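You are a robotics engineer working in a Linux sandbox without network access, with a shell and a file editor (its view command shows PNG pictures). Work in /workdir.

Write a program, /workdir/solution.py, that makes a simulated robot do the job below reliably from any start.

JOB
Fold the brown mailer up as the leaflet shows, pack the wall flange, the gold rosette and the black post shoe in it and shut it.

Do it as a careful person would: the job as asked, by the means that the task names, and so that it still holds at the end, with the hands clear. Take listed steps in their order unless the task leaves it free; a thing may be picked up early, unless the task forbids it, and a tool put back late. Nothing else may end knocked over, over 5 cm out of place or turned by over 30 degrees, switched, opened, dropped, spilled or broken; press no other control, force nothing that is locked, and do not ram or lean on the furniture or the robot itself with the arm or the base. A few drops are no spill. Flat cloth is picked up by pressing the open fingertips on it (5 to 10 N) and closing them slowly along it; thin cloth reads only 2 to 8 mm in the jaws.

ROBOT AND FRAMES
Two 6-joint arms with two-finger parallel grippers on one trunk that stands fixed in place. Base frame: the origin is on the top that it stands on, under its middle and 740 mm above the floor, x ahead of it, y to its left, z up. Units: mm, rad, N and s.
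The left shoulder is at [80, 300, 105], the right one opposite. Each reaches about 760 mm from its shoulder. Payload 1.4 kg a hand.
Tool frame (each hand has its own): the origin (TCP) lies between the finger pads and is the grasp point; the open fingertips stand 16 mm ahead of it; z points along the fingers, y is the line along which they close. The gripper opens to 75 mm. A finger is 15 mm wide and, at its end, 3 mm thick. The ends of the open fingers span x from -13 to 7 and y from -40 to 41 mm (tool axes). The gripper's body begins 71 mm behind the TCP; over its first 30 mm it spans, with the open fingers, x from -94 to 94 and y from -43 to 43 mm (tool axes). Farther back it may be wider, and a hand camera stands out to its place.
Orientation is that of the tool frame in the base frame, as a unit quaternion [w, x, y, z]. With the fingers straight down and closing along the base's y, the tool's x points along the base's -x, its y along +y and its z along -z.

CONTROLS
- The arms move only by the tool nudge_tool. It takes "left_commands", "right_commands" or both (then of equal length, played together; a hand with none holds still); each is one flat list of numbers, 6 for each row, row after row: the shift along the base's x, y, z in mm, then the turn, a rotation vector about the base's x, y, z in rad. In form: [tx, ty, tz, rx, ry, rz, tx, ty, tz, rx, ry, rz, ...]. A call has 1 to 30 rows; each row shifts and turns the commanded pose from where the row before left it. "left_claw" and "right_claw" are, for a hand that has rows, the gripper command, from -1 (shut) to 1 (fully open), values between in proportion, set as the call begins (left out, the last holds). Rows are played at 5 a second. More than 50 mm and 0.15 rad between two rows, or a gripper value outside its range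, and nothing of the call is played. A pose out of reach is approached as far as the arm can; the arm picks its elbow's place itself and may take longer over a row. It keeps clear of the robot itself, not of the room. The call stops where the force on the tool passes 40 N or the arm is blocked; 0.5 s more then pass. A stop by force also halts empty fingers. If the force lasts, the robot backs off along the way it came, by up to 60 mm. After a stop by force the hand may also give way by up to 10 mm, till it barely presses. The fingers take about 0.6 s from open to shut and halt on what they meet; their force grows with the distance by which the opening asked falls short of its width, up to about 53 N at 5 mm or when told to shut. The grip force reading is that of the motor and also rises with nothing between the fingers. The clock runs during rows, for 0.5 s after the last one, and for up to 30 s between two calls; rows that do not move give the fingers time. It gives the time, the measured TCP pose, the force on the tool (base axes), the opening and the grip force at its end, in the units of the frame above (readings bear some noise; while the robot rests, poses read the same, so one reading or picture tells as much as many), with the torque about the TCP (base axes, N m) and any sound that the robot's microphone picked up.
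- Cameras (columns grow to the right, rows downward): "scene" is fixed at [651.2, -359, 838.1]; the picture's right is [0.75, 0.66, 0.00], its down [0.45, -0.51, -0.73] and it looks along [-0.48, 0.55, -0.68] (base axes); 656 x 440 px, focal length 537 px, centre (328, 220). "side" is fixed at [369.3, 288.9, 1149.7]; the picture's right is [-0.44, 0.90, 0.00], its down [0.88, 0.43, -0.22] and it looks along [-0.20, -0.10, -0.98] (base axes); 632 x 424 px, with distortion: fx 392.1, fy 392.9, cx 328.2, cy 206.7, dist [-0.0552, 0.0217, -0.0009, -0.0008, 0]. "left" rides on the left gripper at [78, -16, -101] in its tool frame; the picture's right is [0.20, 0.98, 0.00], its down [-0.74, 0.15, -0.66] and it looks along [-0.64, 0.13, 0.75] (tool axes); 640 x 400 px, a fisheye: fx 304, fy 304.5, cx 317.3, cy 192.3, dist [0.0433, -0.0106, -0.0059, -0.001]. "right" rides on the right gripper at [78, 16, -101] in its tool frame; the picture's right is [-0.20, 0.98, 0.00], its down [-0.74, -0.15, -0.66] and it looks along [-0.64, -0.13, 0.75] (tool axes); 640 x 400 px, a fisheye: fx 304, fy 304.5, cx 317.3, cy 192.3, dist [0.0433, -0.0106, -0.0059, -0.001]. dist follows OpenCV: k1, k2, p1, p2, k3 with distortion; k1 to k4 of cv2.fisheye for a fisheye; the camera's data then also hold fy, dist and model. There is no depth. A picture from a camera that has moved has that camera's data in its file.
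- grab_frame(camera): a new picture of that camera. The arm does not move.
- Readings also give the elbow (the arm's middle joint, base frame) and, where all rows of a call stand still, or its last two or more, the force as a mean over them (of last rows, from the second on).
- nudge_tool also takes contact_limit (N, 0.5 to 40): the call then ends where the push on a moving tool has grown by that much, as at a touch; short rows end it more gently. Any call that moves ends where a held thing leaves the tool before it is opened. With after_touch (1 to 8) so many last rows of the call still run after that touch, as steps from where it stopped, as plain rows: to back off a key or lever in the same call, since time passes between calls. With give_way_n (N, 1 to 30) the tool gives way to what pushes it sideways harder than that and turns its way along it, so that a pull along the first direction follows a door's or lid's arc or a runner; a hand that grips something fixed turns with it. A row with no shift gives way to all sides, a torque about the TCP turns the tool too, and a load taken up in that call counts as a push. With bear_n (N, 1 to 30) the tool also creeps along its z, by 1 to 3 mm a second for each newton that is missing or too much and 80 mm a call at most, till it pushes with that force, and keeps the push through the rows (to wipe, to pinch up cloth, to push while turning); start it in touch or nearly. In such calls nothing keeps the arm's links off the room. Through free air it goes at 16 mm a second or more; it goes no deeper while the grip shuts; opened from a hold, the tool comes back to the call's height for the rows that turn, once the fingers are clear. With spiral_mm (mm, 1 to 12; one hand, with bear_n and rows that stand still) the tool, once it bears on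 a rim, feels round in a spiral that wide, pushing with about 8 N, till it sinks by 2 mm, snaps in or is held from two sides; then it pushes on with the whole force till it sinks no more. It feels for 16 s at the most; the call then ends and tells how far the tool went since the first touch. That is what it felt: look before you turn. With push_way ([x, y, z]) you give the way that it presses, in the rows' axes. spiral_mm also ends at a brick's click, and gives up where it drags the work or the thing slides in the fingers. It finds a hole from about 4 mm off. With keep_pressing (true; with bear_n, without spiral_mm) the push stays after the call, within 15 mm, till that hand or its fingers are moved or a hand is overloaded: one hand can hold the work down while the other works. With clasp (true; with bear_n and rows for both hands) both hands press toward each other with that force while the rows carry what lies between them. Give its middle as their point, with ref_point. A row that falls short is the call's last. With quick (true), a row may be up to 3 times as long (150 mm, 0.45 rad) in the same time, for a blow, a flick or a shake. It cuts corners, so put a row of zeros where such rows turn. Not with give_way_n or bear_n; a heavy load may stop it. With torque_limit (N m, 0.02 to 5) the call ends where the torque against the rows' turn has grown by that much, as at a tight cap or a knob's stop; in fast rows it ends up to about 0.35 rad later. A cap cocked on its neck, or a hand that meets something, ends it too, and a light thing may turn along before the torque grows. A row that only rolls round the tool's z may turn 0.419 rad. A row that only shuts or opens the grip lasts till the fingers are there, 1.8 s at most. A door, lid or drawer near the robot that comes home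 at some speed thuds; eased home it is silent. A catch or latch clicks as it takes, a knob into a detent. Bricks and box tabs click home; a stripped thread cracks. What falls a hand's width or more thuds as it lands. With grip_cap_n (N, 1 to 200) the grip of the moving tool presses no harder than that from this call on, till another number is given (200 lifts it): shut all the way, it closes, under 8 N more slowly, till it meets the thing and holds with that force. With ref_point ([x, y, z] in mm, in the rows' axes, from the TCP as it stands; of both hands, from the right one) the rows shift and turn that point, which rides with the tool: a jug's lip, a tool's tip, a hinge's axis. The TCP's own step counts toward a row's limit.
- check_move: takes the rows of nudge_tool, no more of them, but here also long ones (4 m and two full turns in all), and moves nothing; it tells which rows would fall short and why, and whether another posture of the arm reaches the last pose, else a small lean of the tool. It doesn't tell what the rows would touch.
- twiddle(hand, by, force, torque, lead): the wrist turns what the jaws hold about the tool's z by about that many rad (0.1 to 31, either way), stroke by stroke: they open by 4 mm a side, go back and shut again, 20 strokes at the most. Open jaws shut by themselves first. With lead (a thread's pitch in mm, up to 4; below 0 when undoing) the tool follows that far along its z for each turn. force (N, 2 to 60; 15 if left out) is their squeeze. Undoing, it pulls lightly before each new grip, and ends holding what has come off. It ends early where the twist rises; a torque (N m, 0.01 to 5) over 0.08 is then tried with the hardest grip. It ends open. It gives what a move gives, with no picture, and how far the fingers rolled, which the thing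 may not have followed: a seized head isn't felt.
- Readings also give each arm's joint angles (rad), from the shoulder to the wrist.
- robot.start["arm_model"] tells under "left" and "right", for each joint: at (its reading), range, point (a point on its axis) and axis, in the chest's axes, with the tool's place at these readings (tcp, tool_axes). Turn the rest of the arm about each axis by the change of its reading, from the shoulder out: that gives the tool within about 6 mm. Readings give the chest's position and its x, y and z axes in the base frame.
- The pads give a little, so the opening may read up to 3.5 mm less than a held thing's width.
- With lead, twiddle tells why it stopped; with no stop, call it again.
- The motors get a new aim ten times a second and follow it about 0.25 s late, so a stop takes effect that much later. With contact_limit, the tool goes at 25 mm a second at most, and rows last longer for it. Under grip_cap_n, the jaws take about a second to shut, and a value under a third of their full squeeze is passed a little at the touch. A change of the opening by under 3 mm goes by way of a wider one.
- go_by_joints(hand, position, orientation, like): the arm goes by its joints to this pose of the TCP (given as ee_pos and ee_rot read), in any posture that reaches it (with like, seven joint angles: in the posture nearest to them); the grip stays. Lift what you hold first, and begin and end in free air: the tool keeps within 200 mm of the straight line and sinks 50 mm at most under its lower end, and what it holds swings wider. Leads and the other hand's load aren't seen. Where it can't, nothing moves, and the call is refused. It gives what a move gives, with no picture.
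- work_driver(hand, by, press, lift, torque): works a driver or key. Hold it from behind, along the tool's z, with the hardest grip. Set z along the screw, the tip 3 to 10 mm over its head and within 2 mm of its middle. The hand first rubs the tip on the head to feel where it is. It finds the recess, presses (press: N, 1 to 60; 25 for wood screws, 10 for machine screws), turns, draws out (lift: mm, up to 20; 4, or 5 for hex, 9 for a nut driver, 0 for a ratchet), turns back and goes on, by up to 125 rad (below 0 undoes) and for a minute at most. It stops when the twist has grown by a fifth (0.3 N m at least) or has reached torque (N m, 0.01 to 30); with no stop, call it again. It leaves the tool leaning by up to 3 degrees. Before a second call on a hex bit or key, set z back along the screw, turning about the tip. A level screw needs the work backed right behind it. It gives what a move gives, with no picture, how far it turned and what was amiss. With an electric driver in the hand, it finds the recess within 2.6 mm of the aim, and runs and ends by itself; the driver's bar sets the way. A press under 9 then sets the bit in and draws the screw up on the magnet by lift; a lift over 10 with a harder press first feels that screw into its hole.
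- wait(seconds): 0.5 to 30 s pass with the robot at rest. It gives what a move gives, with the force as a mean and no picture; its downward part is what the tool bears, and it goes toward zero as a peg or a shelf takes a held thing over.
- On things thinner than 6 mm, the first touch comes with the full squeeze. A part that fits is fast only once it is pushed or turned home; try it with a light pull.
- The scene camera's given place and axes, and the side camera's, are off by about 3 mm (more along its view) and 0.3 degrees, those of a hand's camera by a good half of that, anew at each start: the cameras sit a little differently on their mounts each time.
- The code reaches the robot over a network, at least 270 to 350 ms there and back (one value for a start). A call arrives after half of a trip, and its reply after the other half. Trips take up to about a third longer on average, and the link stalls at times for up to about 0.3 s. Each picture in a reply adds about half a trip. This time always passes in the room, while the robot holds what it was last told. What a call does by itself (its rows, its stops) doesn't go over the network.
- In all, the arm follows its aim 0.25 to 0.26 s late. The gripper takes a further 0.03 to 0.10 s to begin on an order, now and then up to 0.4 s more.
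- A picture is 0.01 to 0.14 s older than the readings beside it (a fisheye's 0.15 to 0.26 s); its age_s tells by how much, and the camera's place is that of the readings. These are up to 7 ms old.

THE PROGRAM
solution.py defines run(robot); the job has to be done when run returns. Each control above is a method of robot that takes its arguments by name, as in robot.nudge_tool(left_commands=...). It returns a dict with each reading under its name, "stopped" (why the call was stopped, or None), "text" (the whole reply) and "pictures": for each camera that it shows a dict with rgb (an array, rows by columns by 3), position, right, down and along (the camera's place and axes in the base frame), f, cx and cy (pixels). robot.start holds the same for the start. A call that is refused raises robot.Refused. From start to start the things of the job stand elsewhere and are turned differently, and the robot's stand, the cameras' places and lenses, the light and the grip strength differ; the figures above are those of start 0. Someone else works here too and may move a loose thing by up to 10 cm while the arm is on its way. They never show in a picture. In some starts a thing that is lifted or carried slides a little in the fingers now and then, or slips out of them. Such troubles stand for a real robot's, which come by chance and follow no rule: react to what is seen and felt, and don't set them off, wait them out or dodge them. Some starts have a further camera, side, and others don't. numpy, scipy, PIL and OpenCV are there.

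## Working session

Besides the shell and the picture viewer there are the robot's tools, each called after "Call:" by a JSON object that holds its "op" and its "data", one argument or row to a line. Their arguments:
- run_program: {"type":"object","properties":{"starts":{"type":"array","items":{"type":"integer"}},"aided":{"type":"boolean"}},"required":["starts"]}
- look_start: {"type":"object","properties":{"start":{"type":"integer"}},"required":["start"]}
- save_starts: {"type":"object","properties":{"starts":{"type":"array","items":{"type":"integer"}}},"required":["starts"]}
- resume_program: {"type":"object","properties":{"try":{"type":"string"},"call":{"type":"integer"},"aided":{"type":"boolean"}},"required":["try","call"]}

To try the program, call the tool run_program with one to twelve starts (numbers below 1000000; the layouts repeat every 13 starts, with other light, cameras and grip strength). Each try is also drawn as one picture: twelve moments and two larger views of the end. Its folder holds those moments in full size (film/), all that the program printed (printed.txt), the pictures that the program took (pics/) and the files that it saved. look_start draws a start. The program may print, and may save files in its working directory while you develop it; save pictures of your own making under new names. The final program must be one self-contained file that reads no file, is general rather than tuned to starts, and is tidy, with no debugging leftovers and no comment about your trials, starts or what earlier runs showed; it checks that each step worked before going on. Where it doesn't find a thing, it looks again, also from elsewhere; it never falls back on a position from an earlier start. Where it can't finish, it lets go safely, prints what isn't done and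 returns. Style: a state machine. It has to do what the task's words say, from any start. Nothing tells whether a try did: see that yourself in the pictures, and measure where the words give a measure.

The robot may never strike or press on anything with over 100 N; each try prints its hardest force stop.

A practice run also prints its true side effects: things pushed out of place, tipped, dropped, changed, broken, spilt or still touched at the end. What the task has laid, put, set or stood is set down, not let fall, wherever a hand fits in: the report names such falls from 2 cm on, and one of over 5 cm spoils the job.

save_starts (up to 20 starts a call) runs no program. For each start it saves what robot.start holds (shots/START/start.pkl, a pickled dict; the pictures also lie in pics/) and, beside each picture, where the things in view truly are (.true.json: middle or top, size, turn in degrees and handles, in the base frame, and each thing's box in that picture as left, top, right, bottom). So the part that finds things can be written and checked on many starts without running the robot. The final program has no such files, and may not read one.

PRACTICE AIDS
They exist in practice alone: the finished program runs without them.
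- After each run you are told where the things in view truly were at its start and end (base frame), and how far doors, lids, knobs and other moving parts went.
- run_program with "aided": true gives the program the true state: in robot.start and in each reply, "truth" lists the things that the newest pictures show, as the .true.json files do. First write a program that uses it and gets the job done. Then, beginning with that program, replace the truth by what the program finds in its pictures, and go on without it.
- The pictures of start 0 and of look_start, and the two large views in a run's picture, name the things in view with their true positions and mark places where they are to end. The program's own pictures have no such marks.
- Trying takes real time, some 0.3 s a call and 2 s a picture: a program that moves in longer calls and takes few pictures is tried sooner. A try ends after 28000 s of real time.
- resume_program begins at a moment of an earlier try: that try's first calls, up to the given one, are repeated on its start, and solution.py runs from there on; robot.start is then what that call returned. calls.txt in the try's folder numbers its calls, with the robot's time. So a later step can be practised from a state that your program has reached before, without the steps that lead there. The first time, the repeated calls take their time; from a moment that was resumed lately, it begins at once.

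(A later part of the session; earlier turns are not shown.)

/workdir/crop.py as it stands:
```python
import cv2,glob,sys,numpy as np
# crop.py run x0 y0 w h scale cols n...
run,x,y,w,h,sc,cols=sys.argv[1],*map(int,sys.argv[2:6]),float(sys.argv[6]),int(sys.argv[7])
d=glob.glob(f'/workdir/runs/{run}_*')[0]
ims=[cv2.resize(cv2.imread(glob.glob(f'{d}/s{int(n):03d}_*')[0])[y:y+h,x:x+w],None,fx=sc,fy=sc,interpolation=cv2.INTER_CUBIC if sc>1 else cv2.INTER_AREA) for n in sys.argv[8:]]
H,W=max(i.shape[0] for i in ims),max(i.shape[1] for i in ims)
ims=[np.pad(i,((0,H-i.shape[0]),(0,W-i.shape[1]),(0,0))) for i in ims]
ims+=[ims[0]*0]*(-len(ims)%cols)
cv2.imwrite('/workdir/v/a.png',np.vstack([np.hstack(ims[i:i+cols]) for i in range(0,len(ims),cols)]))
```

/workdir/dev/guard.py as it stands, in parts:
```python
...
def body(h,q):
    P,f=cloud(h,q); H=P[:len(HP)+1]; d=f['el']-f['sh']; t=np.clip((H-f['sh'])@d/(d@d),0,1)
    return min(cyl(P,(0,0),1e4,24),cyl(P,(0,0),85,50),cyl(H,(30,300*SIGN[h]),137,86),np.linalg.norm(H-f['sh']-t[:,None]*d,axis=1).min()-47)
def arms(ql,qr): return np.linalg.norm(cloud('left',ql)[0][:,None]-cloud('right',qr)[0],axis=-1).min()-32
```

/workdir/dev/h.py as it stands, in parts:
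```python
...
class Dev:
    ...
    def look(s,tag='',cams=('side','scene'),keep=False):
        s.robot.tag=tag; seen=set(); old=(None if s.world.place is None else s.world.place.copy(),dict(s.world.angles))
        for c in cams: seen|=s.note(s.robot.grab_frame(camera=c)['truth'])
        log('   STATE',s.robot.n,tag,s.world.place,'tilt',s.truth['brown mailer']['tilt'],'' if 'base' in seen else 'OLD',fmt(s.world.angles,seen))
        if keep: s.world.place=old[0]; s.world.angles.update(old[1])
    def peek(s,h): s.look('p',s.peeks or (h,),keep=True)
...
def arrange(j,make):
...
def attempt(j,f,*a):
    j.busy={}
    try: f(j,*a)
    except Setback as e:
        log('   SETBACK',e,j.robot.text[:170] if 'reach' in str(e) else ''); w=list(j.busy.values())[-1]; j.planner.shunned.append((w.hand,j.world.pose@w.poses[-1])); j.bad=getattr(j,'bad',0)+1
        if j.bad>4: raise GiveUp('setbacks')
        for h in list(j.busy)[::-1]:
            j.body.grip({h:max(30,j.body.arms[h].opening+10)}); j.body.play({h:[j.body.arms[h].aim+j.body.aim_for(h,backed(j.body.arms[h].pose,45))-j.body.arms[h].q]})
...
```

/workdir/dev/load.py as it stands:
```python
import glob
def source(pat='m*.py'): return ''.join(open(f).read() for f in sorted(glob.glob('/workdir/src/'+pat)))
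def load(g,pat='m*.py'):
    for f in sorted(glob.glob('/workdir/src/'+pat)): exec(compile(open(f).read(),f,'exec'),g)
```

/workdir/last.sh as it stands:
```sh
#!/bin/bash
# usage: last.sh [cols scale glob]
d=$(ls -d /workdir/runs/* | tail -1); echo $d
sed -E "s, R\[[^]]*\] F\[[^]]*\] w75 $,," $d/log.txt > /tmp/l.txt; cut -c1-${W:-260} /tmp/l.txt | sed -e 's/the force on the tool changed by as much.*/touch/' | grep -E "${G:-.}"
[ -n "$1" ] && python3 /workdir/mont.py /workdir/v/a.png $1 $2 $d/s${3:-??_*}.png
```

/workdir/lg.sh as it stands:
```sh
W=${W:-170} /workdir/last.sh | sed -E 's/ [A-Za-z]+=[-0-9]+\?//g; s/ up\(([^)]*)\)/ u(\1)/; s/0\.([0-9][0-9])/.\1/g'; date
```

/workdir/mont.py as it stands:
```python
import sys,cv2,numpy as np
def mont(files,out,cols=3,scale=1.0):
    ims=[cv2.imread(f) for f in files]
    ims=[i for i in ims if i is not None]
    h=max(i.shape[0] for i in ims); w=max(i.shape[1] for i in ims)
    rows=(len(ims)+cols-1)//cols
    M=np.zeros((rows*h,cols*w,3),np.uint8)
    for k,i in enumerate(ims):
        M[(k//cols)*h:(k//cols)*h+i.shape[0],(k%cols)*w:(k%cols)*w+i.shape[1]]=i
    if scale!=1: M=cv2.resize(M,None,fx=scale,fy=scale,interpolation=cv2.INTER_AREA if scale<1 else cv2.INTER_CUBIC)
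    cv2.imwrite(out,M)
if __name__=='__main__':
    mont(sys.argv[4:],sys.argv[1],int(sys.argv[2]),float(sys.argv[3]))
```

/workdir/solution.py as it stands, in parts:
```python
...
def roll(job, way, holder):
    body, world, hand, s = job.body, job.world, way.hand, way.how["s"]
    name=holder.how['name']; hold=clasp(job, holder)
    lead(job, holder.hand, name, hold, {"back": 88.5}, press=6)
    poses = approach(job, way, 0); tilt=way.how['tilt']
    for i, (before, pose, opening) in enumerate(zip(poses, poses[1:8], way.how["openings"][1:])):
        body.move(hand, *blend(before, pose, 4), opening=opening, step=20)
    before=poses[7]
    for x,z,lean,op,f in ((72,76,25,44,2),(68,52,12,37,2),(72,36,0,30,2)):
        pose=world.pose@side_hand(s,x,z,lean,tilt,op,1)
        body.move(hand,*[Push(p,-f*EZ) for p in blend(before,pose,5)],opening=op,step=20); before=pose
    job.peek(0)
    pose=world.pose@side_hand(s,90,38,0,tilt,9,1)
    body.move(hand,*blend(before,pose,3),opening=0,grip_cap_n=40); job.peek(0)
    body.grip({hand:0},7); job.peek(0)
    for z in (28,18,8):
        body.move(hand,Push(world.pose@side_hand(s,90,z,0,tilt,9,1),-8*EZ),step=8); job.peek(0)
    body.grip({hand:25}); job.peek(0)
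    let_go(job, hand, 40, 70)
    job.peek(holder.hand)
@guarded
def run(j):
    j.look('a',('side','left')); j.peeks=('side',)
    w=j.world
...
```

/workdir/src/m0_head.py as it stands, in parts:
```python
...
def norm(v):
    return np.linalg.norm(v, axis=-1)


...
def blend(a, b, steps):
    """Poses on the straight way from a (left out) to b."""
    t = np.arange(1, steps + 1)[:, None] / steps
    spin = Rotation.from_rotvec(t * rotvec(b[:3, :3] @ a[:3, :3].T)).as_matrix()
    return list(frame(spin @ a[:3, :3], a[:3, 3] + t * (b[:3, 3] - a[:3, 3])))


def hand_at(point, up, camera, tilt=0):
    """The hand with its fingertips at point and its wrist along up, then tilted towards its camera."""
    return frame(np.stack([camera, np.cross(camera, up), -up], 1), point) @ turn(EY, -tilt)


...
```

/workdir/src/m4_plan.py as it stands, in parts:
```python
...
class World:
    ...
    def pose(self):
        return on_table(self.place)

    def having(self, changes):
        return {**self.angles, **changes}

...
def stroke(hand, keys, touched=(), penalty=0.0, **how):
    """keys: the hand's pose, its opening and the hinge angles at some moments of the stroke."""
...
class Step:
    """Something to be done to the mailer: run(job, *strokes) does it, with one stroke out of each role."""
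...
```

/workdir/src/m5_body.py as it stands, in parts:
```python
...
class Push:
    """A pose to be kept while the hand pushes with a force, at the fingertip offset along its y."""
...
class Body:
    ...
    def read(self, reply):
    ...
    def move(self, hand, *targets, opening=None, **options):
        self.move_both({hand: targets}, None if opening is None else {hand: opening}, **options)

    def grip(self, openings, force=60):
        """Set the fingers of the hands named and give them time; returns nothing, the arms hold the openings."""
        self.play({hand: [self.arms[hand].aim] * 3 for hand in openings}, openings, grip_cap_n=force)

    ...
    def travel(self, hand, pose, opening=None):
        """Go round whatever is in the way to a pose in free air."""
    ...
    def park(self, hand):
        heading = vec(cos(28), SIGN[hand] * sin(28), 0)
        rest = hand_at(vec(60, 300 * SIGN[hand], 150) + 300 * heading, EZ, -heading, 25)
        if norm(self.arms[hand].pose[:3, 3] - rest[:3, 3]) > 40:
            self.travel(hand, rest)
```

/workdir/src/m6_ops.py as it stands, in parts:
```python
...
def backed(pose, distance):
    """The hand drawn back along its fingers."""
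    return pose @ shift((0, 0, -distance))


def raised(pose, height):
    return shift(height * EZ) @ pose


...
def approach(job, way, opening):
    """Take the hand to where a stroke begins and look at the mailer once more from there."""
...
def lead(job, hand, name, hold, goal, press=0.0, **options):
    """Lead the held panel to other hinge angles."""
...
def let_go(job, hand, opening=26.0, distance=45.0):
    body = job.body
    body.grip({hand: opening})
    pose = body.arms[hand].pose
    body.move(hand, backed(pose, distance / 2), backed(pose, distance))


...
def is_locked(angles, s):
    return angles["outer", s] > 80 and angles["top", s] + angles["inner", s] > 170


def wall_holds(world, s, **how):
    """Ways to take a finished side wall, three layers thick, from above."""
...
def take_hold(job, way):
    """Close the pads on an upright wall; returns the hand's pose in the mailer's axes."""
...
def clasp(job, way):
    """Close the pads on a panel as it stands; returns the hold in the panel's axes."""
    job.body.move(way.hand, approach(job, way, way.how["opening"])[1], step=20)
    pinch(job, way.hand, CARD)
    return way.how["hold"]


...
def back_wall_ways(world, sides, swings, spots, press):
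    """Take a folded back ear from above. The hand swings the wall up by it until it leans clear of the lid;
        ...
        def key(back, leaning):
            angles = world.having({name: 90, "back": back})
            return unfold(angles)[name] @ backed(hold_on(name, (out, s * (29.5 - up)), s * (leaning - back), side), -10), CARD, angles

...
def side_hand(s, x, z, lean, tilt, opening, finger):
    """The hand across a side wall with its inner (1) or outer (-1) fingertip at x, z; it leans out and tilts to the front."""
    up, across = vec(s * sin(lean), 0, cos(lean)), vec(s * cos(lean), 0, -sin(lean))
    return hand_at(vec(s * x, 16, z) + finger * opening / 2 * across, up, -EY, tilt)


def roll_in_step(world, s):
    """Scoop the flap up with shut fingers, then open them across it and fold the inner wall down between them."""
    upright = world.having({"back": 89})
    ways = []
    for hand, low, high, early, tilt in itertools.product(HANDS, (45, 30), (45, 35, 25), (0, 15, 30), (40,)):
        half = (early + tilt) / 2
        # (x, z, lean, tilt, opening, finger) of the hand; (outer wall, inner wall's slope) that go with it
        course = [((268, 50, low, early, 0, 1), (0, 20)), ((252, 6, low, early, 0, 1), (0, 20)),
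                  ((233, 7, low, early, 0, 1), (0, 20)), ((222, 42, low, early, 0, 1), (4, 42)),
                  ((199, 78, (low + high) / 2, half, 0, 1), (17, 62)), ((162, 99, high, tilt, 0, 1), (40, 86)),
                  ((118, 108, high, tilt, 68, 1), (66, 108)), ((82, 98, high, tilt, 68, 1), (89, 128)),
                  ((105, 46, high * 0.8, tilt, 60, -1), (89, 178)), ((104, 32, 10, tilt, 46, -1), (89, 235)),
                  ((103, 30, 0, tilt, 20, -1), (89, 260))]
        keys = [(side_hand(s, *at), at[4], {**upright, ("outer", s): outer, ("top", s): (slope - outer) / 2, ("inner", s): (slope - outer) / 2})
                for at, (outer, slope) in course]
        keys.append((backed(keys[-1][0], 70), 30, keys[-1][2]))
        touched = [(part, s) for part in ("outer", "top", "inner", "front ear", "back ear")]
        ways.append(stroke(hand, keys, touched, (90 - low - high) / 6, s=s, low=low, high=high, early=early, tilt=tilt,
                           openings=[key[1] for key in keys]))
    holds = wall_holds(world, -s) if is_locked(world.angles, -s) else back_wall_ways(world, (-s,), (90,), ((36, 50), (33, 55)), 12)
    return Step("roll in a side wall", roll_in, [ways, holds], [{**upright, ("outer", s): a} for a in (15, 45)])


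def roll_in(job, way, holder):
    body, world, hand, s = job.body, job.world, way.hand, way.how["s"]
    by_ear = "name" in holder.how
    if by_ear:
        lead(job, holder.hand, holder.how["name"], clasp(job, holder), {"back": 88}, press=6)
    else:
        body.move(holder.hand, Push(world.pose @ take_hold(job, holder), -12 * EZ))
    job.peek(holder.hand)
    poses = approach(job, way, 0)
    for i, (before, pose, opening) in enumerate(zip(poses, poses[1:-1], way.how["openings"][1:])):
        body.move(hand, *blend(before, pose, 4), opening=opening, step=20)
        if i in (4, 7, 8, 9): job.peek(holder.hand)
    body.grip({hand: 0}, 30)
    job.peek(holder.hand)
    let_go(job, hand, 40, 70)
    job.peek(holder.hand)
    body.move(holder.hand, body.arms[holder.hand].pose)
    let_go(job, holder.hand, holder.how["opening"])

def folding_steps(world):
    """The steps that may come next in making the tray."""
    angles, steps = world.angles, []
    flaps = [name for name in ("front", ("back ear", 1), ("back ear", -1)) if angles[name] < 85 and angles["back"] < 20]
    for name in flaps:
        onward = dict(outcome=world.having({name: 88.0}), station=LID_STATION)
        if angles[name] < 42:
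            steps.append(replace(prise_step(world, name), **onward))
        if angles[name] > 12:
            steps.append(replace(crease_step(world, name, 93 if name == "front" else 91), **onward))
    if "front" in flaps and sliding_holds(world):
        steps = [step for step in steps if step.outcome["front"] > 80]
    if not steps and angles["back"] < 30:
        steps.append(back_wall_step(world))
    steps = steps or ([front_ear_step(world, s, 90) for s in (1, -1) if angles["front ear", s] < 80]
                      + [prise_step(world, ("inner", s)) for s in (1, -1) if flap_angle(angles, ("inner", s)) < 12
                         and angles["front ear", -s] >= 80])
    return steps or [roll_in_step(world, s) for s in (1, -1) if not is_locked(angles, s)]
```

```bash
cd /workdir; ./lg.sh | tail -29
```

```text
   STATE 13 c [227.   2. -85.] tilt 0  front=87 back=87 Ri=19 LFe=87 LBe=86 Li=14
15 R (253,17,6.9)(253,17,6.8) u(.70,-.01,.71) F(0,0,0) w0.1 g44 
16 R (234,17,6.0)(234,17,5.9) u(.70,-.00,.71) F(2,0,1) w0.1 g43 
17 R (223,17,37.4)(223,17,37.3) u(.70,-.01,.72) F(2,1,-1) w0.1 g44 
18 R (201,18,76.0)(201,18,76.0) u(.59,-.35,.73) F(4,1,1) w0.1 g44 
19 R (165,20,99.7)(165,20,99.7) u(.42,-.66,.63) F(2,1,2) w0.1 g44 
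20 R (119,18,111.0)(175,18,71.7) u(.43,-.66,.62) F(1,-1,1) w68.4 g0 
21 R (83,18,101.7)(139,19,62.2) u(.44,-.66,.61) F(3,-1,1) w68.4 g0 
22 R (69,19,81.0)(109,19,61.4) u(.34,-.66,.67) F(2,-0,3) w44.3 g0 
23 R (65,19,54.3)(101,19,45.5) u(.18,-.65,.74) F(1,-1,1) w37.4 g0 
24 R (69,19,37.9)(99,19,37.4) u(.01,-.65,.76) F(0,1,1) w29.7 g1 
   STATE 25 p [226.   3. -86.] tilt 0  back=88 RFe=90 RBe=90 Ro=90 Rt=98 Ri=55 LFe=87 LBe=87
26 R (84,20,41.3)(97,20,41.0) u(.00,-.66,.75) F(2,-1,1) w13.1 g25 
   STATE 27 p [226.   5. -86.] tilt 0  back=88 RFe=89 RBe=89 Ro=90 Rt=69 Ri=112 LFe=87 LBe=87
28 R (88,19,40.3)(97,19,40.2) u(.00,-.66,.75) F(-0,1,-0) w8.5 g37 
   STATE 29 p [226.   5. -86.] tilt 0  back=87 RFe=90 RBe=90 Ro=90 Rt=70 Ri=110 LFe=87 LBe=88
30 R (89,19,38.5)(97,18,38.4) u(.00,-.65,.76) F(0,-3,18) w8.5 g38 
   STATE 31 p [226.   5. -86.] tilt 0  back=87 RFe=90 RBe=90 Ro=90 Rt=70 Ri=110 LFe=87 LBe=88
32 R (90,19,35.7)(98,19,35.7) u(-.00,-.66,.75) F(1,-8,23) w8.6 g38 
   STATE 33 p [226.   5. -86.] tilt 0  back=87 RFe=90 RBe=90 Ro=90 Rt=71 Ri=109 LFe=87 LBe=87
34 R (90,22,33.5)(99,22,33.5) u(.00,-.69,.73) F(4,-10,28) w8.6 g38 
   STATE 35 p [228.   5. -85.] tilt 0  back=87 RFe=90 RBe=90 Ro=90 Rt=73 Ri=107 LFe=87 LBe=87
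36 R (84,15,18.5)(109,15,18.8) u(-.00,-.64,.76) F(2,-3,20) w25.1 g2 
   STATE 37 p [228.   5. -85.] tilt 0  back=87 RFe=90 RBe=90 Ro=90 Rt=69 Ri=110 LFe=87 LBe=87
38 R (68,16,19.5)(108,16,18.6) u(.03,-.65,.76) F(2,-5,19) w40.5 g1 
39 R (69,-28,70.0)(109,-28,69.1) u(.03,-.65,.76) F(2,2,-1) w39.8 g0 
   STATE 40 p [228.   5. -85.] tilt 0  front=86 back=87 RFe=90 RBe=90 Ro=90 Rt=70 Ri=109 LFe=87 LBe=87
   STATE 42 f [228.   5. -85.] tilt 0  front=86 back=87 RFe=90 RBe=90 Ro=90 Rt=70 Ri=109 LFe=87 LBe=87
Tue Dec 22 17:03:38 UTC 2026
```

```bash
cd /workdir; python3 - <<'E'
import pickle,glob,numpy as np
for r in ('055','056','057'):
  for f in sorted(glob.glob(f'runs/{r}_*/p*.pkl')):
    d=pickle.load(open(f,'rb')); T={t['name'][13:]:t.get('now') for t in d['truth']}
    try: o,t,i=T['right outer wall'],T['right wall top'],T['right inner wall']
    except: continue
    if o+t+i<240: continue
    a=np.radians([o,o+t,o+t+i]); p=np.array([98.2,1.5])+sum(l*np.array([np.cos(x),np.sin(x)]) for l,x in zip((71,6.8,72),a))
    print(r,f[-7:-4],o,t,i,round(o+t+i,1),p.round(2))
E
ls runs/057_start12/*.png; python3 crop.py 057 0 0 640 400 2 1 41; grep -i -E "click|sound|heard" runs/057_start12/calls.txt runs/057_start12/printed.txt | head
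```

```text
055 028 89.6 84.8 81.4 255.8 [74.27  3.36]
055 030 90.3 76.7 92.5 259.5 [78.08  3.23]
055 032 90.2 72.4 107.8 270.4 [91.97  2.53]
055 035 89.1 68.3 98.2 255.6 [75.13  5.37]
056 025 89.2 97.8 64.3 251.3 [69.36  3.47]
056 027 90.3 84.5 81.0 255.8 [73.39  3.32]
056 029 90.2 84.4 81.3 255.9 [73.64  3.31]
056 031 90.0 84.6 81.2 255.8 [73.77  3.34]
056 033 90.0 84.6 81.2 255.8 [73.77  3.34]
056 035 89.0 86.8 77.1 252.9 [71.49  4.17]
057 025 89.7 98.5 54.6 242.8 [58.93  7.49]
057 027 90.3 69.1 111.9 271.3 [93.1   2.91]
057 029 90.0 69.8 110.3 270.1 [91.94  2.85]
057 031 90.0 69.9 110.2 270.1 [91.94  2.84]
057 033 90.0 71.1 109.0 270.1 [91.89  2.7 ]
057 035 90.0 72.9 107.2 270.1 [91.83  2.5 ]
057 037 90.3 69.1 109.6 269.0 [90.21  2.9 ]
057 040 89.9 69.5 109.1 268.5 [90.07  2.92]
057 041 89.9 69.5 109.1 268.5 [90.07  2.92]
057 042 89.9 69.5 109.1 268.5 [90.07  2.92]
runs/057_start12/film.png
runs/057_start12/s001_side_a.png
runs/057_start12/s002_left_a.png
runs/057_start12/s004_left_c.png
runs/057_start12/s013_right_c.png
runs/057_start12/s025_side_p.png
runs/057_start12/s027_side_p.png
runs/057_start12/s029_side_p.png
runs/057_start12/s031_side_p.png
runs/057_start12/s033_side_p.png
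runs/057_start12/s035_side_p.png
runs/057_start12/s037_side_p.png
runs/057_start12/s040_side_p.png
runs/057_start12/s041_right_f.png
runs/057_start12/s042_scene_f.png
```

View /workdir/v/a.png

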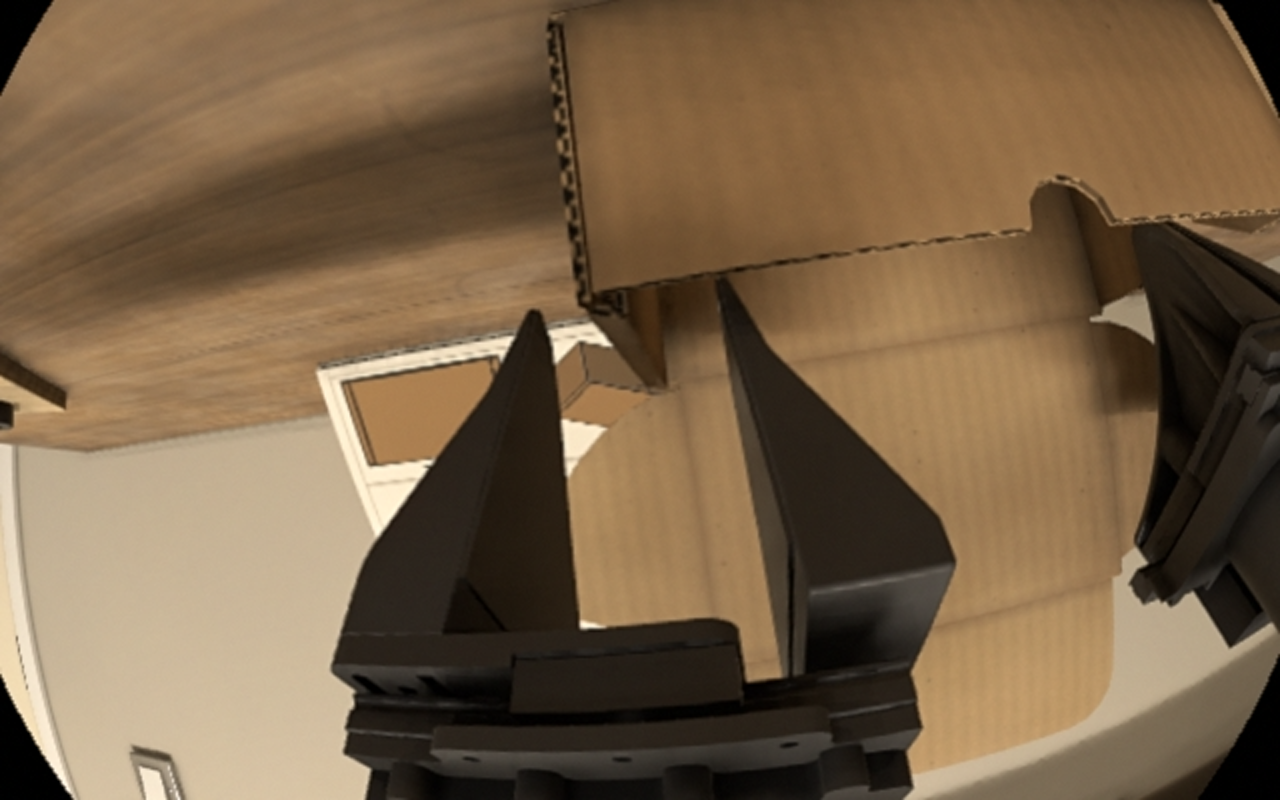

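```bash
cd /workdir; python3 - <<'E'
s=open('solution.py').read()
a=s.index("    job.peek(0)\n    pose"); b=s.index("@guarded")
s=s[:a]+'''    pose=world.pose@side_hand(s,90,38,0,tilt,9,1)
    body.move(hand,*blend(before,pose,3),pose,pose,pose,opening=0,grip_cap_n=40); job.peek(0)
    body.grip({hand:13}); job.peek(0)
    body.move(hand,*[Push(world.pose@side_hand(s,90,z,0,tilt,9,1),-f*EZ) for z,f in ((22,0),(16,15),(16,15))],step=8); job.peek(0)
    body.grip({hand:0},15); job.peek(0)
    body.grip({hand:0},30); job.peek(0)
    body.grip({hand:13}); job.peek(0)
    body.move(hand,pose)
    let_go(job, hand, 40, 70)
    job.peek(holder.hand)
'''+s[b:]
open('solution.py','w').write(s)
E
cat > dev/tab.py <<'E'
import pickle,glob,numpy as np,sys
d=sorted(glob.glob('/workdir/runs/*'))[-1]
for f in sorted(glob.glob(d+'/p*.pkl')):
  T={t['name'][13:]:t.get('now') for t in pickle.load(open(f,'rb'))['truth']}
  for w in ('right','left'):
    try: o,t,i=T[w+' outer wall'],T[w+' wall top'],T[w+' inner wall']
    except: continue
    if o+t+i<240: continue
    a=np.radians([o,o+t,o+t+i]); p=np.array([98.2,1.5])+sum(l*np.array([np.cos(x),np.sin(x)]) for l,x in zip((71,6.8,72),a))
    print(w,f[-7:-4],o,t,i,round(o+t+i,1),p.round(2))
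E
```

```text
(no output)
```

Call:
{"op": "resume_program", "data": {
  "try": "050_start12",
  "call": 400,
  "aided": true
}}

```text
start 12: the program ran to its end; ended at 934 s after 42 calls; force stops 0; side effects: fittings box left back ear is still touched; picture: runs/058_start12/film.png
truly, at the start (base frame, mm): brown mailer middle [132.0, -75.0, 2.0], turned -97.0 degrees; wall flange middle [171.0, -455.0, 24.0], turned -122.0 degrees; brown mailer inside top [136.0, -76.0, 3.0], turned -97.0 degrees; gold rosette middle [243.0, -500.0, 24.0], turned -122.0 degrees; black post shoe middle [315.0, -545.0, 23.0], turned -122.0 degrees; order board middle [243.0, -500.0, 8.0], turned -122.0 degrees; brown mailer left lid wing middle [326.0, 16.0, 2.0], turned to 0.0 degrees (shut 90.0, open 0.0); brown mailer left inner wall middle [157.0, 134.0, 2.0], turned to 0.0 degrees (shut 90.0, open 0.0); brown mailer left back ear middle [236.0, 33.0, 2.0], turned to 0.0 degrees (shut 90.0, open 0.0); brown mailer left wall top middle [152.0, 96.0, 2.0], turned to 0.0 degrees (shut 90.0, open 0.0); brown mailer left outer wall middle [148.0, 58.0, 2.0], turned to -0.0 degrees (shut 90.0, open 0.0); brown mailer right inner wall middle [108.0, -285.0, 2.0], turned to 0.0 degrees (shut 90.0, open 0.0); brown mailer right wall top middle [112.0, -247.0, 2.0], turned to 0.0 degrees (shut 90.0, open 0.0); brown mailer lid middle [314.0, -97.0, 2.0], turned to -0.0 degrees (shut 90.0, open 0.0); brown mailer tuck flap middle [400.0, -107.0, 2.0], turned to -0.0 degrees (shut 90.0, open 0.0); leaflet middle [540.0, -106.0, 133.0], turned -89.0 degrees
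truly, at the end (base frame, mm): brown mailer middle [227.0, 5.0, 2.0], turned -86.0 degrees; wall flange middle [171.0, -455.0, 24.0], turned -122.0 degrees; brown mailer inside top [231.0, 5.0, 3.0], turned -86.0 degrees; gold rosette middle [243.0, -500.0, 24.0], turned -122.0 degrees; black post shoe middle [315.0, -545.0, 23.0], turned -122.0 degrees; brown mailer left back ear middle [252.0, 103.0, 37.0], turned to 87.2 degrees (shut 90.0, open 0.0); brown mailer right wall top middle [233.0, -90.0, 73.0], turned to 89.6 degrees (shut 90.0, open 0.0); brown mailer left front ear middle [187.0, 99.0, 37.0], turned to 87.1 degrees (shut 90.0, open 0.0); brown mailer right front ear middle [200.0, -92.0, 38.0], turned to 89.5 degrees (shut 90.0, open 0.0); brown mailer left outer wall middle [217.0, 139.0, 2.0], turned to 0.6 degrees (shut 90.0, open 0.0); brown mailer right inner wall middle [233.0, -86.0, 38.0], turned to 89.8 degrees (shut 90.0, open 0.0); brown mailer right outer wall middle [233.0, -93.0, 38.0], turned to 89.6 degrees (shut 90.0, open 0.0); brown mailer left lid wing middle [280.0, 122.0, 127.0], turned to 0.4 degrees (shut 90.0, open 0.0); brown mailer right back ear middle [266.0, -88.0, 37.0], turned to 89.5 degrees (shut 90.0, open 0.0); brown mailer left wall top middle [215.0, 177.0, 2.0], turned to -0.8 degrees (shut 90.0, open 0.0); brown mailer right lid wing middle [295.0, -104.0, 127.0], turned to 0.5 degrees (shut 90.0, open 0.0)
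truly, parts that move: brown mailer left lid wing turns from 90 (shut) to 0 (open) degrees: 0 at the start, 0 to 0.5 on the way, 0.4 at the end; brown mailer left inner wall turns from 90 (shut) to 0 (open) degrees: 0 at the start, 0 to 14.3 on the way, 14.3 at the end; brown mailer left back ear turns from 90 (shut) to 0 (open) degrees: 0 at the start, 0 to 89.6 on the way, 87.2 at the end; brown mailer left wall top turns from 90 (shut) to 0 (open) degrees: 0 at the start, -0.9 to 0 on the way, -0.8 at the end; brown mailer left outer wall turns from 90 (shut) to 0 (open) degrees: -0 at the start, -0 to 0.7 on the way, 0.6 at the end; brown mailer right inner wall turns from 90 (shut) to 0 (open) degrees: 0 at the start, 0 to 106.3 on the way, 89.8 at the end; brown mailer right wall top turns from 90 (shut) to 0 (open) degrees: 0 at the start, -0.6 to 98.2 on the way, 89.6 at the end; brown mailer lid turns from 90 (shut) to 0 (open) degrees: -0 at the start, -0.5 to -0 on the way, -0.4 at the end
```

```bash
cd /workdir; ./lg.sh | tail -22 | grep -v STATE; python3 dev/tab.py
```

```text
22 R (69,19,81.5)(109,20,61.8) u(.34,-.66,.67) F(2,0,1) w44.4 g0 
23 R (65,19,54.5)(101,19,46.0) u(.18,-.66,.73) F(-0,1,2) w37.4 g1 
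24 R (69,19,37.5)(99,18,36.9) u(.01,-.65,.76) F(0,1,2) w29.7 g1 
25 R (88,18,39.7)(97,18,39.6) u(.00,-.65,.76) F(-0,1,0) w8.9 g40 
27 R (87,18,38.9)(99,18,38.8) u(.00,-.65,.76) F(-0,-1,-0) w12.6 g0 
29 R (87,11,15.4)(99,11,15.3) u(.01,-.62,.78) F(1,2,18) w12.6 g0 {'heard': 'click, click'}
   SOUND ['heard: click, click']
31 R (88,11,15.1)(98,11,15.0) u(.01,-.62,.79) F(0,1,17) w9.4 g24 
33 R (88,11,15.2)(97,11,15.2) u(.02,-.62,.79) F(1,1,18) w9.0 g38 
35 R (86,11,15.3)(98,11,15.1) u(.02,-.62,.79) F(-1,0,18) w12.6 g0 
37 R (87,16,33.2)(100,16,33.2) u(.00,-.65,.76) F(1,-1,-3) w12.7 g1 
38 R (73,17,35.6)(113,17,35.4) u(.00,-.65,.76) F(-1,-0,0) w40.0 g0 
39 R (73,-27,86.5)(113,-27,86.6) u(-.00,-.65,.76) F(1,1,-1) w40.0 g0 
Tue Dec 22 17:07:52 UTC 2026
right 026 89.9 73.9 106.3 270.1 [91.92  2.4 ]
right 028 89.7 77.2 102.0 268.9 [90.57  2.05]
right 030 89.8 89.7 90.3 269.8 [91.4   0.56]
right 032 90.3 90.1 90.3 270.7 [91.91  0.46]
right 034 90.3 90.1 90.3 270.7 [91.91  0.46]
right 036 89.6 89.9 89.5 269.0 [90.64  0.57]
right 040 89.6 89.6 89.8 269.0 [90.64  0.6 ]
right 041 89.6 89.6 89.8 269.0 [90.64  0.6 ]
right 042 89.6 89.6 89.8 269.0 [90.64  0.6 ]
```

```bash
cd /workdir; python3 - <<'E'
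s=open('src/m6_ops.py').read()
a=s.index("def roll_in_step"); b=s.index("def folding_steps")
s=s[:a]+'''def roll_in_step(world, s):
    """Scoop the flap up with shut fingers, open them across it and fold the inner wall down between them;
    then squeeze its tabs over the base and press them into their slots with the palm."""
    upright = world.having({"back": 87})
    ways = []
    for hand, low, high, early, tilt in itertools.product(HANDS, (45, 30), (45, 35, 25), (0, 15, 30), (40,)):
        half = (early + tilt) / 2
        # (x, z, lean, tilt, opening, finger) of the hand; (outer wall, inner wall's slope) that go with it
        course = [((268, 50, low, early, 0, 1), (0, 20)), ((252, 6, low, early, 0, 1), (0, 20)),
                  ((233, 7, low, early, 0, 1), (0, 20)), ((222, 42, low, early, 0, 1), (4, 42)),
                  ((199, 78, (low + high) / 2, half, 0, 1), (17, 62)), ((162, 99, high, tilt, 0, 1), (40, 86)),
                  ((118, 108, high, tilt, 68, 1), (66, 108)), ((82, 98, high, tilt, 68, 1), (89, 128)),
                  ((72, 76, 25, tilt, 44, 1), (89, 178)), ((68, 52, 12, tilt, 37, 1), (89, 225)),
                  ((72, 36, 0, tilt, 30, 1), (89, 245)), ((90, 38, 0, tilt, 9, 1), (90, 270))]
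        keys = [(side_hand(s, *at), at[4], {**upright, ("outer", s): outer, ("top", s): (slope - outer) / 2, ("inner", s): (slope - outer) / 2})
                for at, (outer, slope) in course]
        keys.append((backed(keys[-1][0], 70), 30, keys[-1][2]))
        touched = [(part, s) for part in ("outer", "top", "inner", "front ear", "back ear")]
        ways.append(stroke(hand, keys, touched, (90 - low - high) / 6, s=s, low=low, high=high, early=early, tilt=tilt,
                           openings=[key[1] for key in keys]))
    holds = wall_holds(world, -s) if is_locked(world.angles, -s) else back_wall_ways(world, (-s,), (90,), ((36, 50), (33, 55)), 8)
    return Step("roll in a side wall", roll_in, [ways, holds], [{**upright, ("outer", s): a} for a in (15, 45)])


def roll_in(job, way, holder):
    """The long walls must stand within a few degrees of upright: else their ears hold the wall's top up."""
    body, world, hand, s = job.body, job.world, way.hand, way.how["s"]
    if "name" in holder.how:
        lead(job, holder.hand, holder.how["name"], clasp(job, holder), {"back": 88.5}, press=6)
    else:
        hold_down(job, holder)
    poses = approach(job, way, 0)
    legs = [blend(a, b, 4) for a, b in zip(poses, poses[1:-1])]
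    body.move(hand, *itertools.chain(*legs[:5]), step=20)
    body.move(hand, *legs[5], *legs[6], opening=68, step=20)
    for leg, opening in zip(legs[7:10], way.how["openings"][8:]):
        body.move(hand, *[Push(pose, -2 * EZ) for pose in leg], opening=opening, step=20)
    astride = poses[-2]
    body.move(hand, *legs[10], astride, astride, opening=0, grip_cap_n=40)
    body.grip({hand: 13})
    body.move(hand, raised(astride, -16), *[Push(raised(astride, -22), -15 * EZ)] * 2, step=8)
    body.grip({hand: 0}, 20)
    job.peek(holder.hand)
    body.move(hand, raised(astride, -20), astride, poses[-1], opening=30, grip_cap_n=60)
    world.angles.update({(part, s): 90.0 for part in ("outer", "top", "inner")}, back=86.0)
    release(job, holder)


def hold_down(job, holder):
    job.body.move(holder.hand, Push(job.world.pose @ take_hold(job, holder), -10 * EZ))


def release(job, holder):
    """Take the load off a holding hand before it lets go."""
    job.body.move(holder.hand, job.body.arms[holder.hand].pose)
    let_go(job, holder.hand, holder.how["opening"])


'''+s[b:]
open('src/m6_ops.py','w').write(s)
E
cat > solution.py <<'E'
import sys; sys.path.insert(0,'/workdir/dev')
from h import *
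@guarded
def run(j):
    j.look('a',('side','left')); j.peeks=('side',)
    w=j.world
    w.angles.update({('inner',1):19,('inner',-1):14,('back ear',1):89})
    for k in range(2):
        st,ch=arrange(j,folding_steps); attempt(j,st.run,*ch); j.look('f',[x.hand for x in ch]+['side'])
    j.body.park(LEFT)
    for n in ('wall flange','gold rosette','black post shoe'):
        c=vec(*j.truth[n]['centre']); d=c-(60,-300,0); d[2]=0; d/=norm(d)
        j.body.travel(RIGHT,hand_at(c+50*EZ-10*d,EZ,-d,25),75); j.look('part',(RIGHT,))
E
```

```text
(no output)
```

Call:
{"op": "resume_program", "data": {
  "try": "050_start12",
  "call": 400,
  "aided": true
}}

```text
start 12: the program ran to its end; ended at 998 s after 65 calls; force stops 0; side effects: none; picture: runs/059_start12/film.png
truly, at the start (base frame, mm): brown mailer middle [132.0, -75.0, 2.0], turned -97.0 degrees; wall flange middle [171.0, -455.0, 24.0], turned -122.0 degrees; brown mailer inside top [136.0, -76.0, 3.0], turned -97.0 degrees; gold rosette middle [243.0, -500.0, 24.0], turned -122.0 degrees; black post shoe middle [315.0, -545.0, 23.0], turned -122.0 degrees; order board middle [243.0, -500.0, 8.0], turned -122.0 degrees; brown mailer left lid wing middle [326.0, 16.0, 2.0], turned to 0.0 degrees (shut 90.0, open 0.0); brown mailer left inner wall middle [157.0, 134.0, 2.0], turned to 0.0 degrees (shut 90.0, open 0.0); brown mailer left back ear middle [236.0, 33.0, 2.0], turned to 0.0 degrees (shut 90.0, open 0.0); brown mailer left wall top middle [152.0, 96.0, 2.0], turned to 0.0 degrees (shut 90.0, open 0.0); brown mailer left outer wall middle [148.0, 58.0, 2.0], turned to -0.0 degrees (shut 90.0, open 0.0); brown mailer right inner wall middle [108.0, -285.0, 2.0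], turned to 0.0 degrees (shut 90.0, open 0.0); brown mailer right wall top middle [112.0, -247.0, 2.0], turned to 0.0 degrees (shut 90.0, open 0.0); brown mailer lid middle [314.0, -97.0, 2.0], turned to -0.0 degrees (shut 90.0, open 0.0); brown mailer tuck flap middle [400.0, -107.0, 2.0], turned to -0.0 degrees (shut 90.0, open 0.0); leaflet middle [540.0, -106.0, 133.0], turned -89.0 degrees
truly, at the end (base frame, mm): brown mailer middle [239.0, -97.0, 2.0], turned -94.0 degrees; wall flange middle [171.0, -455.0, 24.0], turned -122.0 degrees; brown mailer inside top [243.0, -97.0, 3.0], turned -94.0 degrees; gold rosette middle [243.0, -500.0, 24.0], turned -122.0 degrees; black post shoe middle [315.0, -545.0, 23.0], turned -122.0 degrees; order board middle [243.0, -500.0, 8.0], turned -122.0 degrees; brown mailer right inner wall middle [225.0, -306.0, 13.0], turned to 19.3 degrees (shut 90.0, open 0.0); brown mailer right wall top middle [227.0, -269.0, 2.0], turned to -0.6 degrees (shut 90.0, open 0.0); brown mailer right outer wall middle [230.0, -231.0, 2.0], turned to 0.1 degrees (shut 90.0, open 0.0); brown mailer right front ear middle [199.0, -191.0, 37.0], turned to 87.5 degrees (shut 90.0, open 0.0); brown mailer right back ear middle [296.0, -196.0, 43.0], turned to 89.3 degrees (shut 90.0, open 0.0); brown mailer right lid wing middle [379.0, -220.0, 88.0], turned to 0.5 degrees (shut 90.0, open 0.0); brown mailer front wall middle [181.0, -93.0, 37.0], turned to 87.4 degrees (shut 90.0, open 0.0); brown mailer back wall middle [321.0, -102.0, 26.0], turned to 43.3 degrees (shut 90.0, open 0.0); brown mailer lid middle [386.0, -107.0, 88.0], turned to 0.1 degrees (shut 90.0, open 0.0); brown mailer left wall top middle [248.0, 45.0, 60.0], turned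 to 52.3 degrees (shut 90.0, open 0.0)
truly, parts that move: brown mailer left lid wing turns from 90 (shut) to 0 (open) degrees: 0 at the start, 0 to 0.5 on the way, 0.4 at the end; brown mailer left inner wall turns from 90 (shut) to 0 (open) degrees: 0 at the start, 0 to 93.1 on the way, 53.7 at the end; brown mailer left back ear turns from 90 (shut) to 0 (open) degrees: 0 at the start, 0 to 90 on the way, 88.5 at the end; brown mailer left wall top turns from 90 (shut) to 0 (open) degrees: 0 at the start, -0.9 to 97.9 on the way, 52.3 at the end; brown mailer left outer wall turns from 90 (shut) to 0 (open) degrees: -0 at the start, -0 to 90.3 on the way, 50.6 at the end; brown mailer right inner wall turns from 90 (shut) to 0 (open) degrees: 0 at the start, 0 to 19.3 on the way, 19.3 at the end; brown mailer right wall top turns from 90 (shut) to 0 (open) degrees: 0 at the start, -0.6 to 0 on the way, -0.6 at the end; brown mailer lid turns from 90 (shut) to 0 (open) degrees: -0 at the start, -0.5 to 0.2 on the way, 0.1 at the end
```

```bash
cd /workdir; ./lg.sh | tail -60; python3 mont.py v/a.png 2 1 $(ls runs/059*/s*.png | tail -4)
```

```text
   MOVE roll in a side wall to [241. -28. -87.] 14.4 7s
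   leg left front 2 [223.   5. -87.] [241. -28. -87.]
3 L (66,-44,90.4)(66,-67,90.9) u(-.25,.02,.97) F(2,0,0) w23.4 g0 
   STATE 4 c [223.   5. -87.] tilt 0  front=87 back=44 RFe=88 RBe=89 Ri=19 LFe=87 LBe=89
6 L (79,-43,51.3)(79,-67,51.8) u(-.26,.02,.96) F(-1,0,1) w23.4 g0 
7 L (79,-54,49.7)(79,-57,49.7) u(-.26,.02,.97) F(0,0,-0) w2.8 g25 
8 L (79,-54,49.2)(79,-57,49.3) u(-.26,.02,.97) F(0,0,1) w2.7 g34 
9 L (112,-39,48.6)(112,-41,48.6) u(-.25,.02,.97) F(-3,-1,-0) w2.7 g34 
10 L (78,-44,48.1)(78,-68,48.6) u(-.25,.02,.97) F(-0,1,-0) w24.0 g0 
11 L (67,-42,90.5)(68,-66,91.3) u(-.24,.03,.97) F(-4,-1,-1) w24.0 g0 
   STATE 13 moved [240. -27. -86.] tilt 0  front=87 back=44 RFe=88 RBe=89 Ri=19 LFe=87 LBe=88
14 L (-471,114,152.3)(-449,123,152.6) u(.15,-.39,.91) F(-1,2,2) w24.0 g0 
   WAY roll in a side wall 12.1 left m19 s=-1 low=30 high=45 early=0 tilt=40 [-252.   16.    6.] | right m16 RBe lean=52 swing=90 up=50 [95. 68. 52.] 17s
15 R (82,66,101.4)(106,66,101.3) u(.00,-.06,1.00) F(1,-2,-1) w24.0 g0 
   STATE 16 c [240. -27. -86.] tilt 0  front=87 back=44 RFe=88 RBe=89 Ri=19 LBe=88
18 R (81,67,54.3)(105,67,54.1) u(.00,-.06,1.00) F(-1,1,0) w24.0 g0 
19 R (93,68,52.8)(96,68,52.8) u(.00,-.06,1.00) F(-0,1,1) w2.5 g20 
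20 R (93,68,52.8)(95,68,52.8) u(.00,-.06,1.00) F(0,-0,1) w1.9 g57 
21 R (94,27,48.0)(96,27,48.0) u(.02,-.73,.68) F(-1,-2,9) w1.9 g57 
22 L (-267,19,54.2)(-267,19,54.2) u(-.51,-.00,.86) F(-1,2,0) w0.0 g44 
   STATE 23 c [240. -26. -86.] tilt 0  front=87 back=88 RFe=88 RBe=89 Ri=19 Li=14
25 L (-164,18,101.5)(-164,18,101.5) u(-.54,-.65,.54) F(-1,2,1) w0.0 g43 
26 L (-126,19,60.2)(-80,18,110.0) u(-.57,-.65,.51) F(-1,1,1) w68.0 g0 
27 L (-108,19,63.9)(-68,19,84.1) u(-.35,-.65,.68) F(-3,0,1) w44.3 g1 
28 L (-99,18,49.2)(-63,18,58.4) u(-.19,-.64,.74) F(-2,0,2) w37.2 g0 
29 L (-96,16,40.1)(-66,16,41.5) u(-.04,-.64,.77) F(-0,-0,1) w29.6 g0 
30 L (-95,17,41.7)(-79,17,42.4) u(-.03,-.64,.76) F(-1,-0,-0) w16.1 g36 
31 L (-95,17,41.9)(-80,17,42.6) u(-.03,-.64,.76) F(-1,-0,-0) w15.4 g26 
32 L (-97,14,34.6)(-82,13,35.2) u(-.03,-.64,.77) F(-4,-5,26) w15.1 g22 
33 L (-97,14,34.6)(-82,13,35.2) u(-.03,-.64,.77) F(-4,-5,26) w15.0 g22 
   STATE 34 p [241. -31. -85.] tilt 0  back=88 RFe=88 RBe=91 LFe=90 LBe=90 Lo=90 Lt=77 Li=93
35 L (-109,-31,91.6)(-79,-31,91.6) u(-.00,-.64,.77) F(0,1,-2) w29.6 g0 
36 R (96,29,48.6)(98,29,48.6) u(.01,-.74,.67) F(2,0,0) w2.3 g57 
37 R (85,29,48.1)(109,29,47.9) u(.00,-.74,.67) F(-0,-0,-0) w23.9 g0 
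38 R (84,-3,77.1)(108,-3,77.0) u(.01,-.74,.67) F(1,1,-1) w23.9 g0 
   STATE 41 f [237. -32. -83.] tilt 0  front=87 back=44 RFe=88 RBe=89 Ri=19 LFe=88 LBe=89 Lo=55 Lt=53 Li=54
   MOVE roll in a side wall to [237. -98. 265.] 12.2 8s
   leg left front 3 [237. -32. -83.] [237. -98. 265.]
42 R (407,44,148.1)(427,30,148.3) u(-.25,-.35,.90) F(-2,-2,-1) w23.9 g0 
43 L (66,-43,92.2)(66,-67,92.8) u(-.26,.02,.97) F(-2,-0,-1) w24.0 g0 
   STATE 44 c [237. -32. -83.] tilt 0  front=87 back=44 RFe=88 RBe=89 Ri=19 LFe=88 Lo=51 Li=54
46 L (77,-43,52.2)(77,-67,52.8) u(-.26,.02,.97) F(-1,-0,0) w24.0 g0 
47 L (76,-54,50.9)(76,-57,51.0) u(-.25,.02,.97) F(-0,1,0) w3.0 g18 
48 L (76,-54,50.8)(76,-57,50.9) u(-.25,.02,.97) F(-1,0,0) w2.9 g35 
49 L (129,-75,51.0)(128,-78,51.1) u(-.25,.07,.97) F(2,0,0) w2.9 g35 
50 L (76,-43,49.7)(76,-66,50.2) u(-.25,.02,.97) F(-2,-1,-0) w23.6 g0 
51 L (63,-43,91.2)(63,-67,92.0) u(-.24,.03,.97) F(-1,0,-2) w23.6 g0 
   STATE 53 moved [239. -97. -94.] tilt 0  front=87 back=43 RFe=88 RBe=89 Ri=19 LFe=87 Lo=51 Li=54
54 L (-550,41,152.1)(-530,54,152.4) u(.21,-.36,.91) F(-1,2,2) w23.6 g0 
   WAY roll in a side wall 16.8 left m22 s=-1 low=45 high=45 early=0 tilt=40 [-252.   16.    6.] | right m16 RBe lean=52 swing=90 up=50 [95. 69. 52.] 12s
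55 R (83,68,102.6)(107,68,102.4) u(.01,-.05,1.00) F(0,1,-1) w23.9 g0 
   STATE 56 c [239. -97. -94.] tilt 0  front=87 back=43 RFe=88 RBe=89 Ri=19 LBe=88
   SETBACK the stroke is out of reach right hand would fall short: row 4, 5, 6 (row 4: the arm would meet the robot's body; short by 12.0 mm and .14 rad; no clear postur
58 R (78,69,102.0)(112,69,101.9) u(.00,-.05,1.00) F(1,0,-1) w33.9 g0 
59 R (78,66,146.4)(112,66,146.3) u(.00,-.05,1.00) F(0,-1,-1) w33.9 g0 
   STATE 62 f [239. -97. -94.] tilt 0  front=87 back=43 RFe=88 RBe=89 Ri=19 LBe=88
63 R (319,-6,80.3)(370,-61,80.1) u(-.30,-.28,.91) F(-1,1,2) w75.2 g0 {'right hand out of reach, approached as far as the arm can': "row 8 (row 8: the arm would meet t
STOP Setback('the arm was stopped on its way') [('h.py', 74), ('solution.py', 13), ('m5_body.py', 120)]
   STATE 65 stop [239. -97. -94.] tilt 0  front=87 back=43 RFe=88 RBe=89 Ri=19 Lt=52
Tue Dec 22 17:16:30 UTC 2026
```

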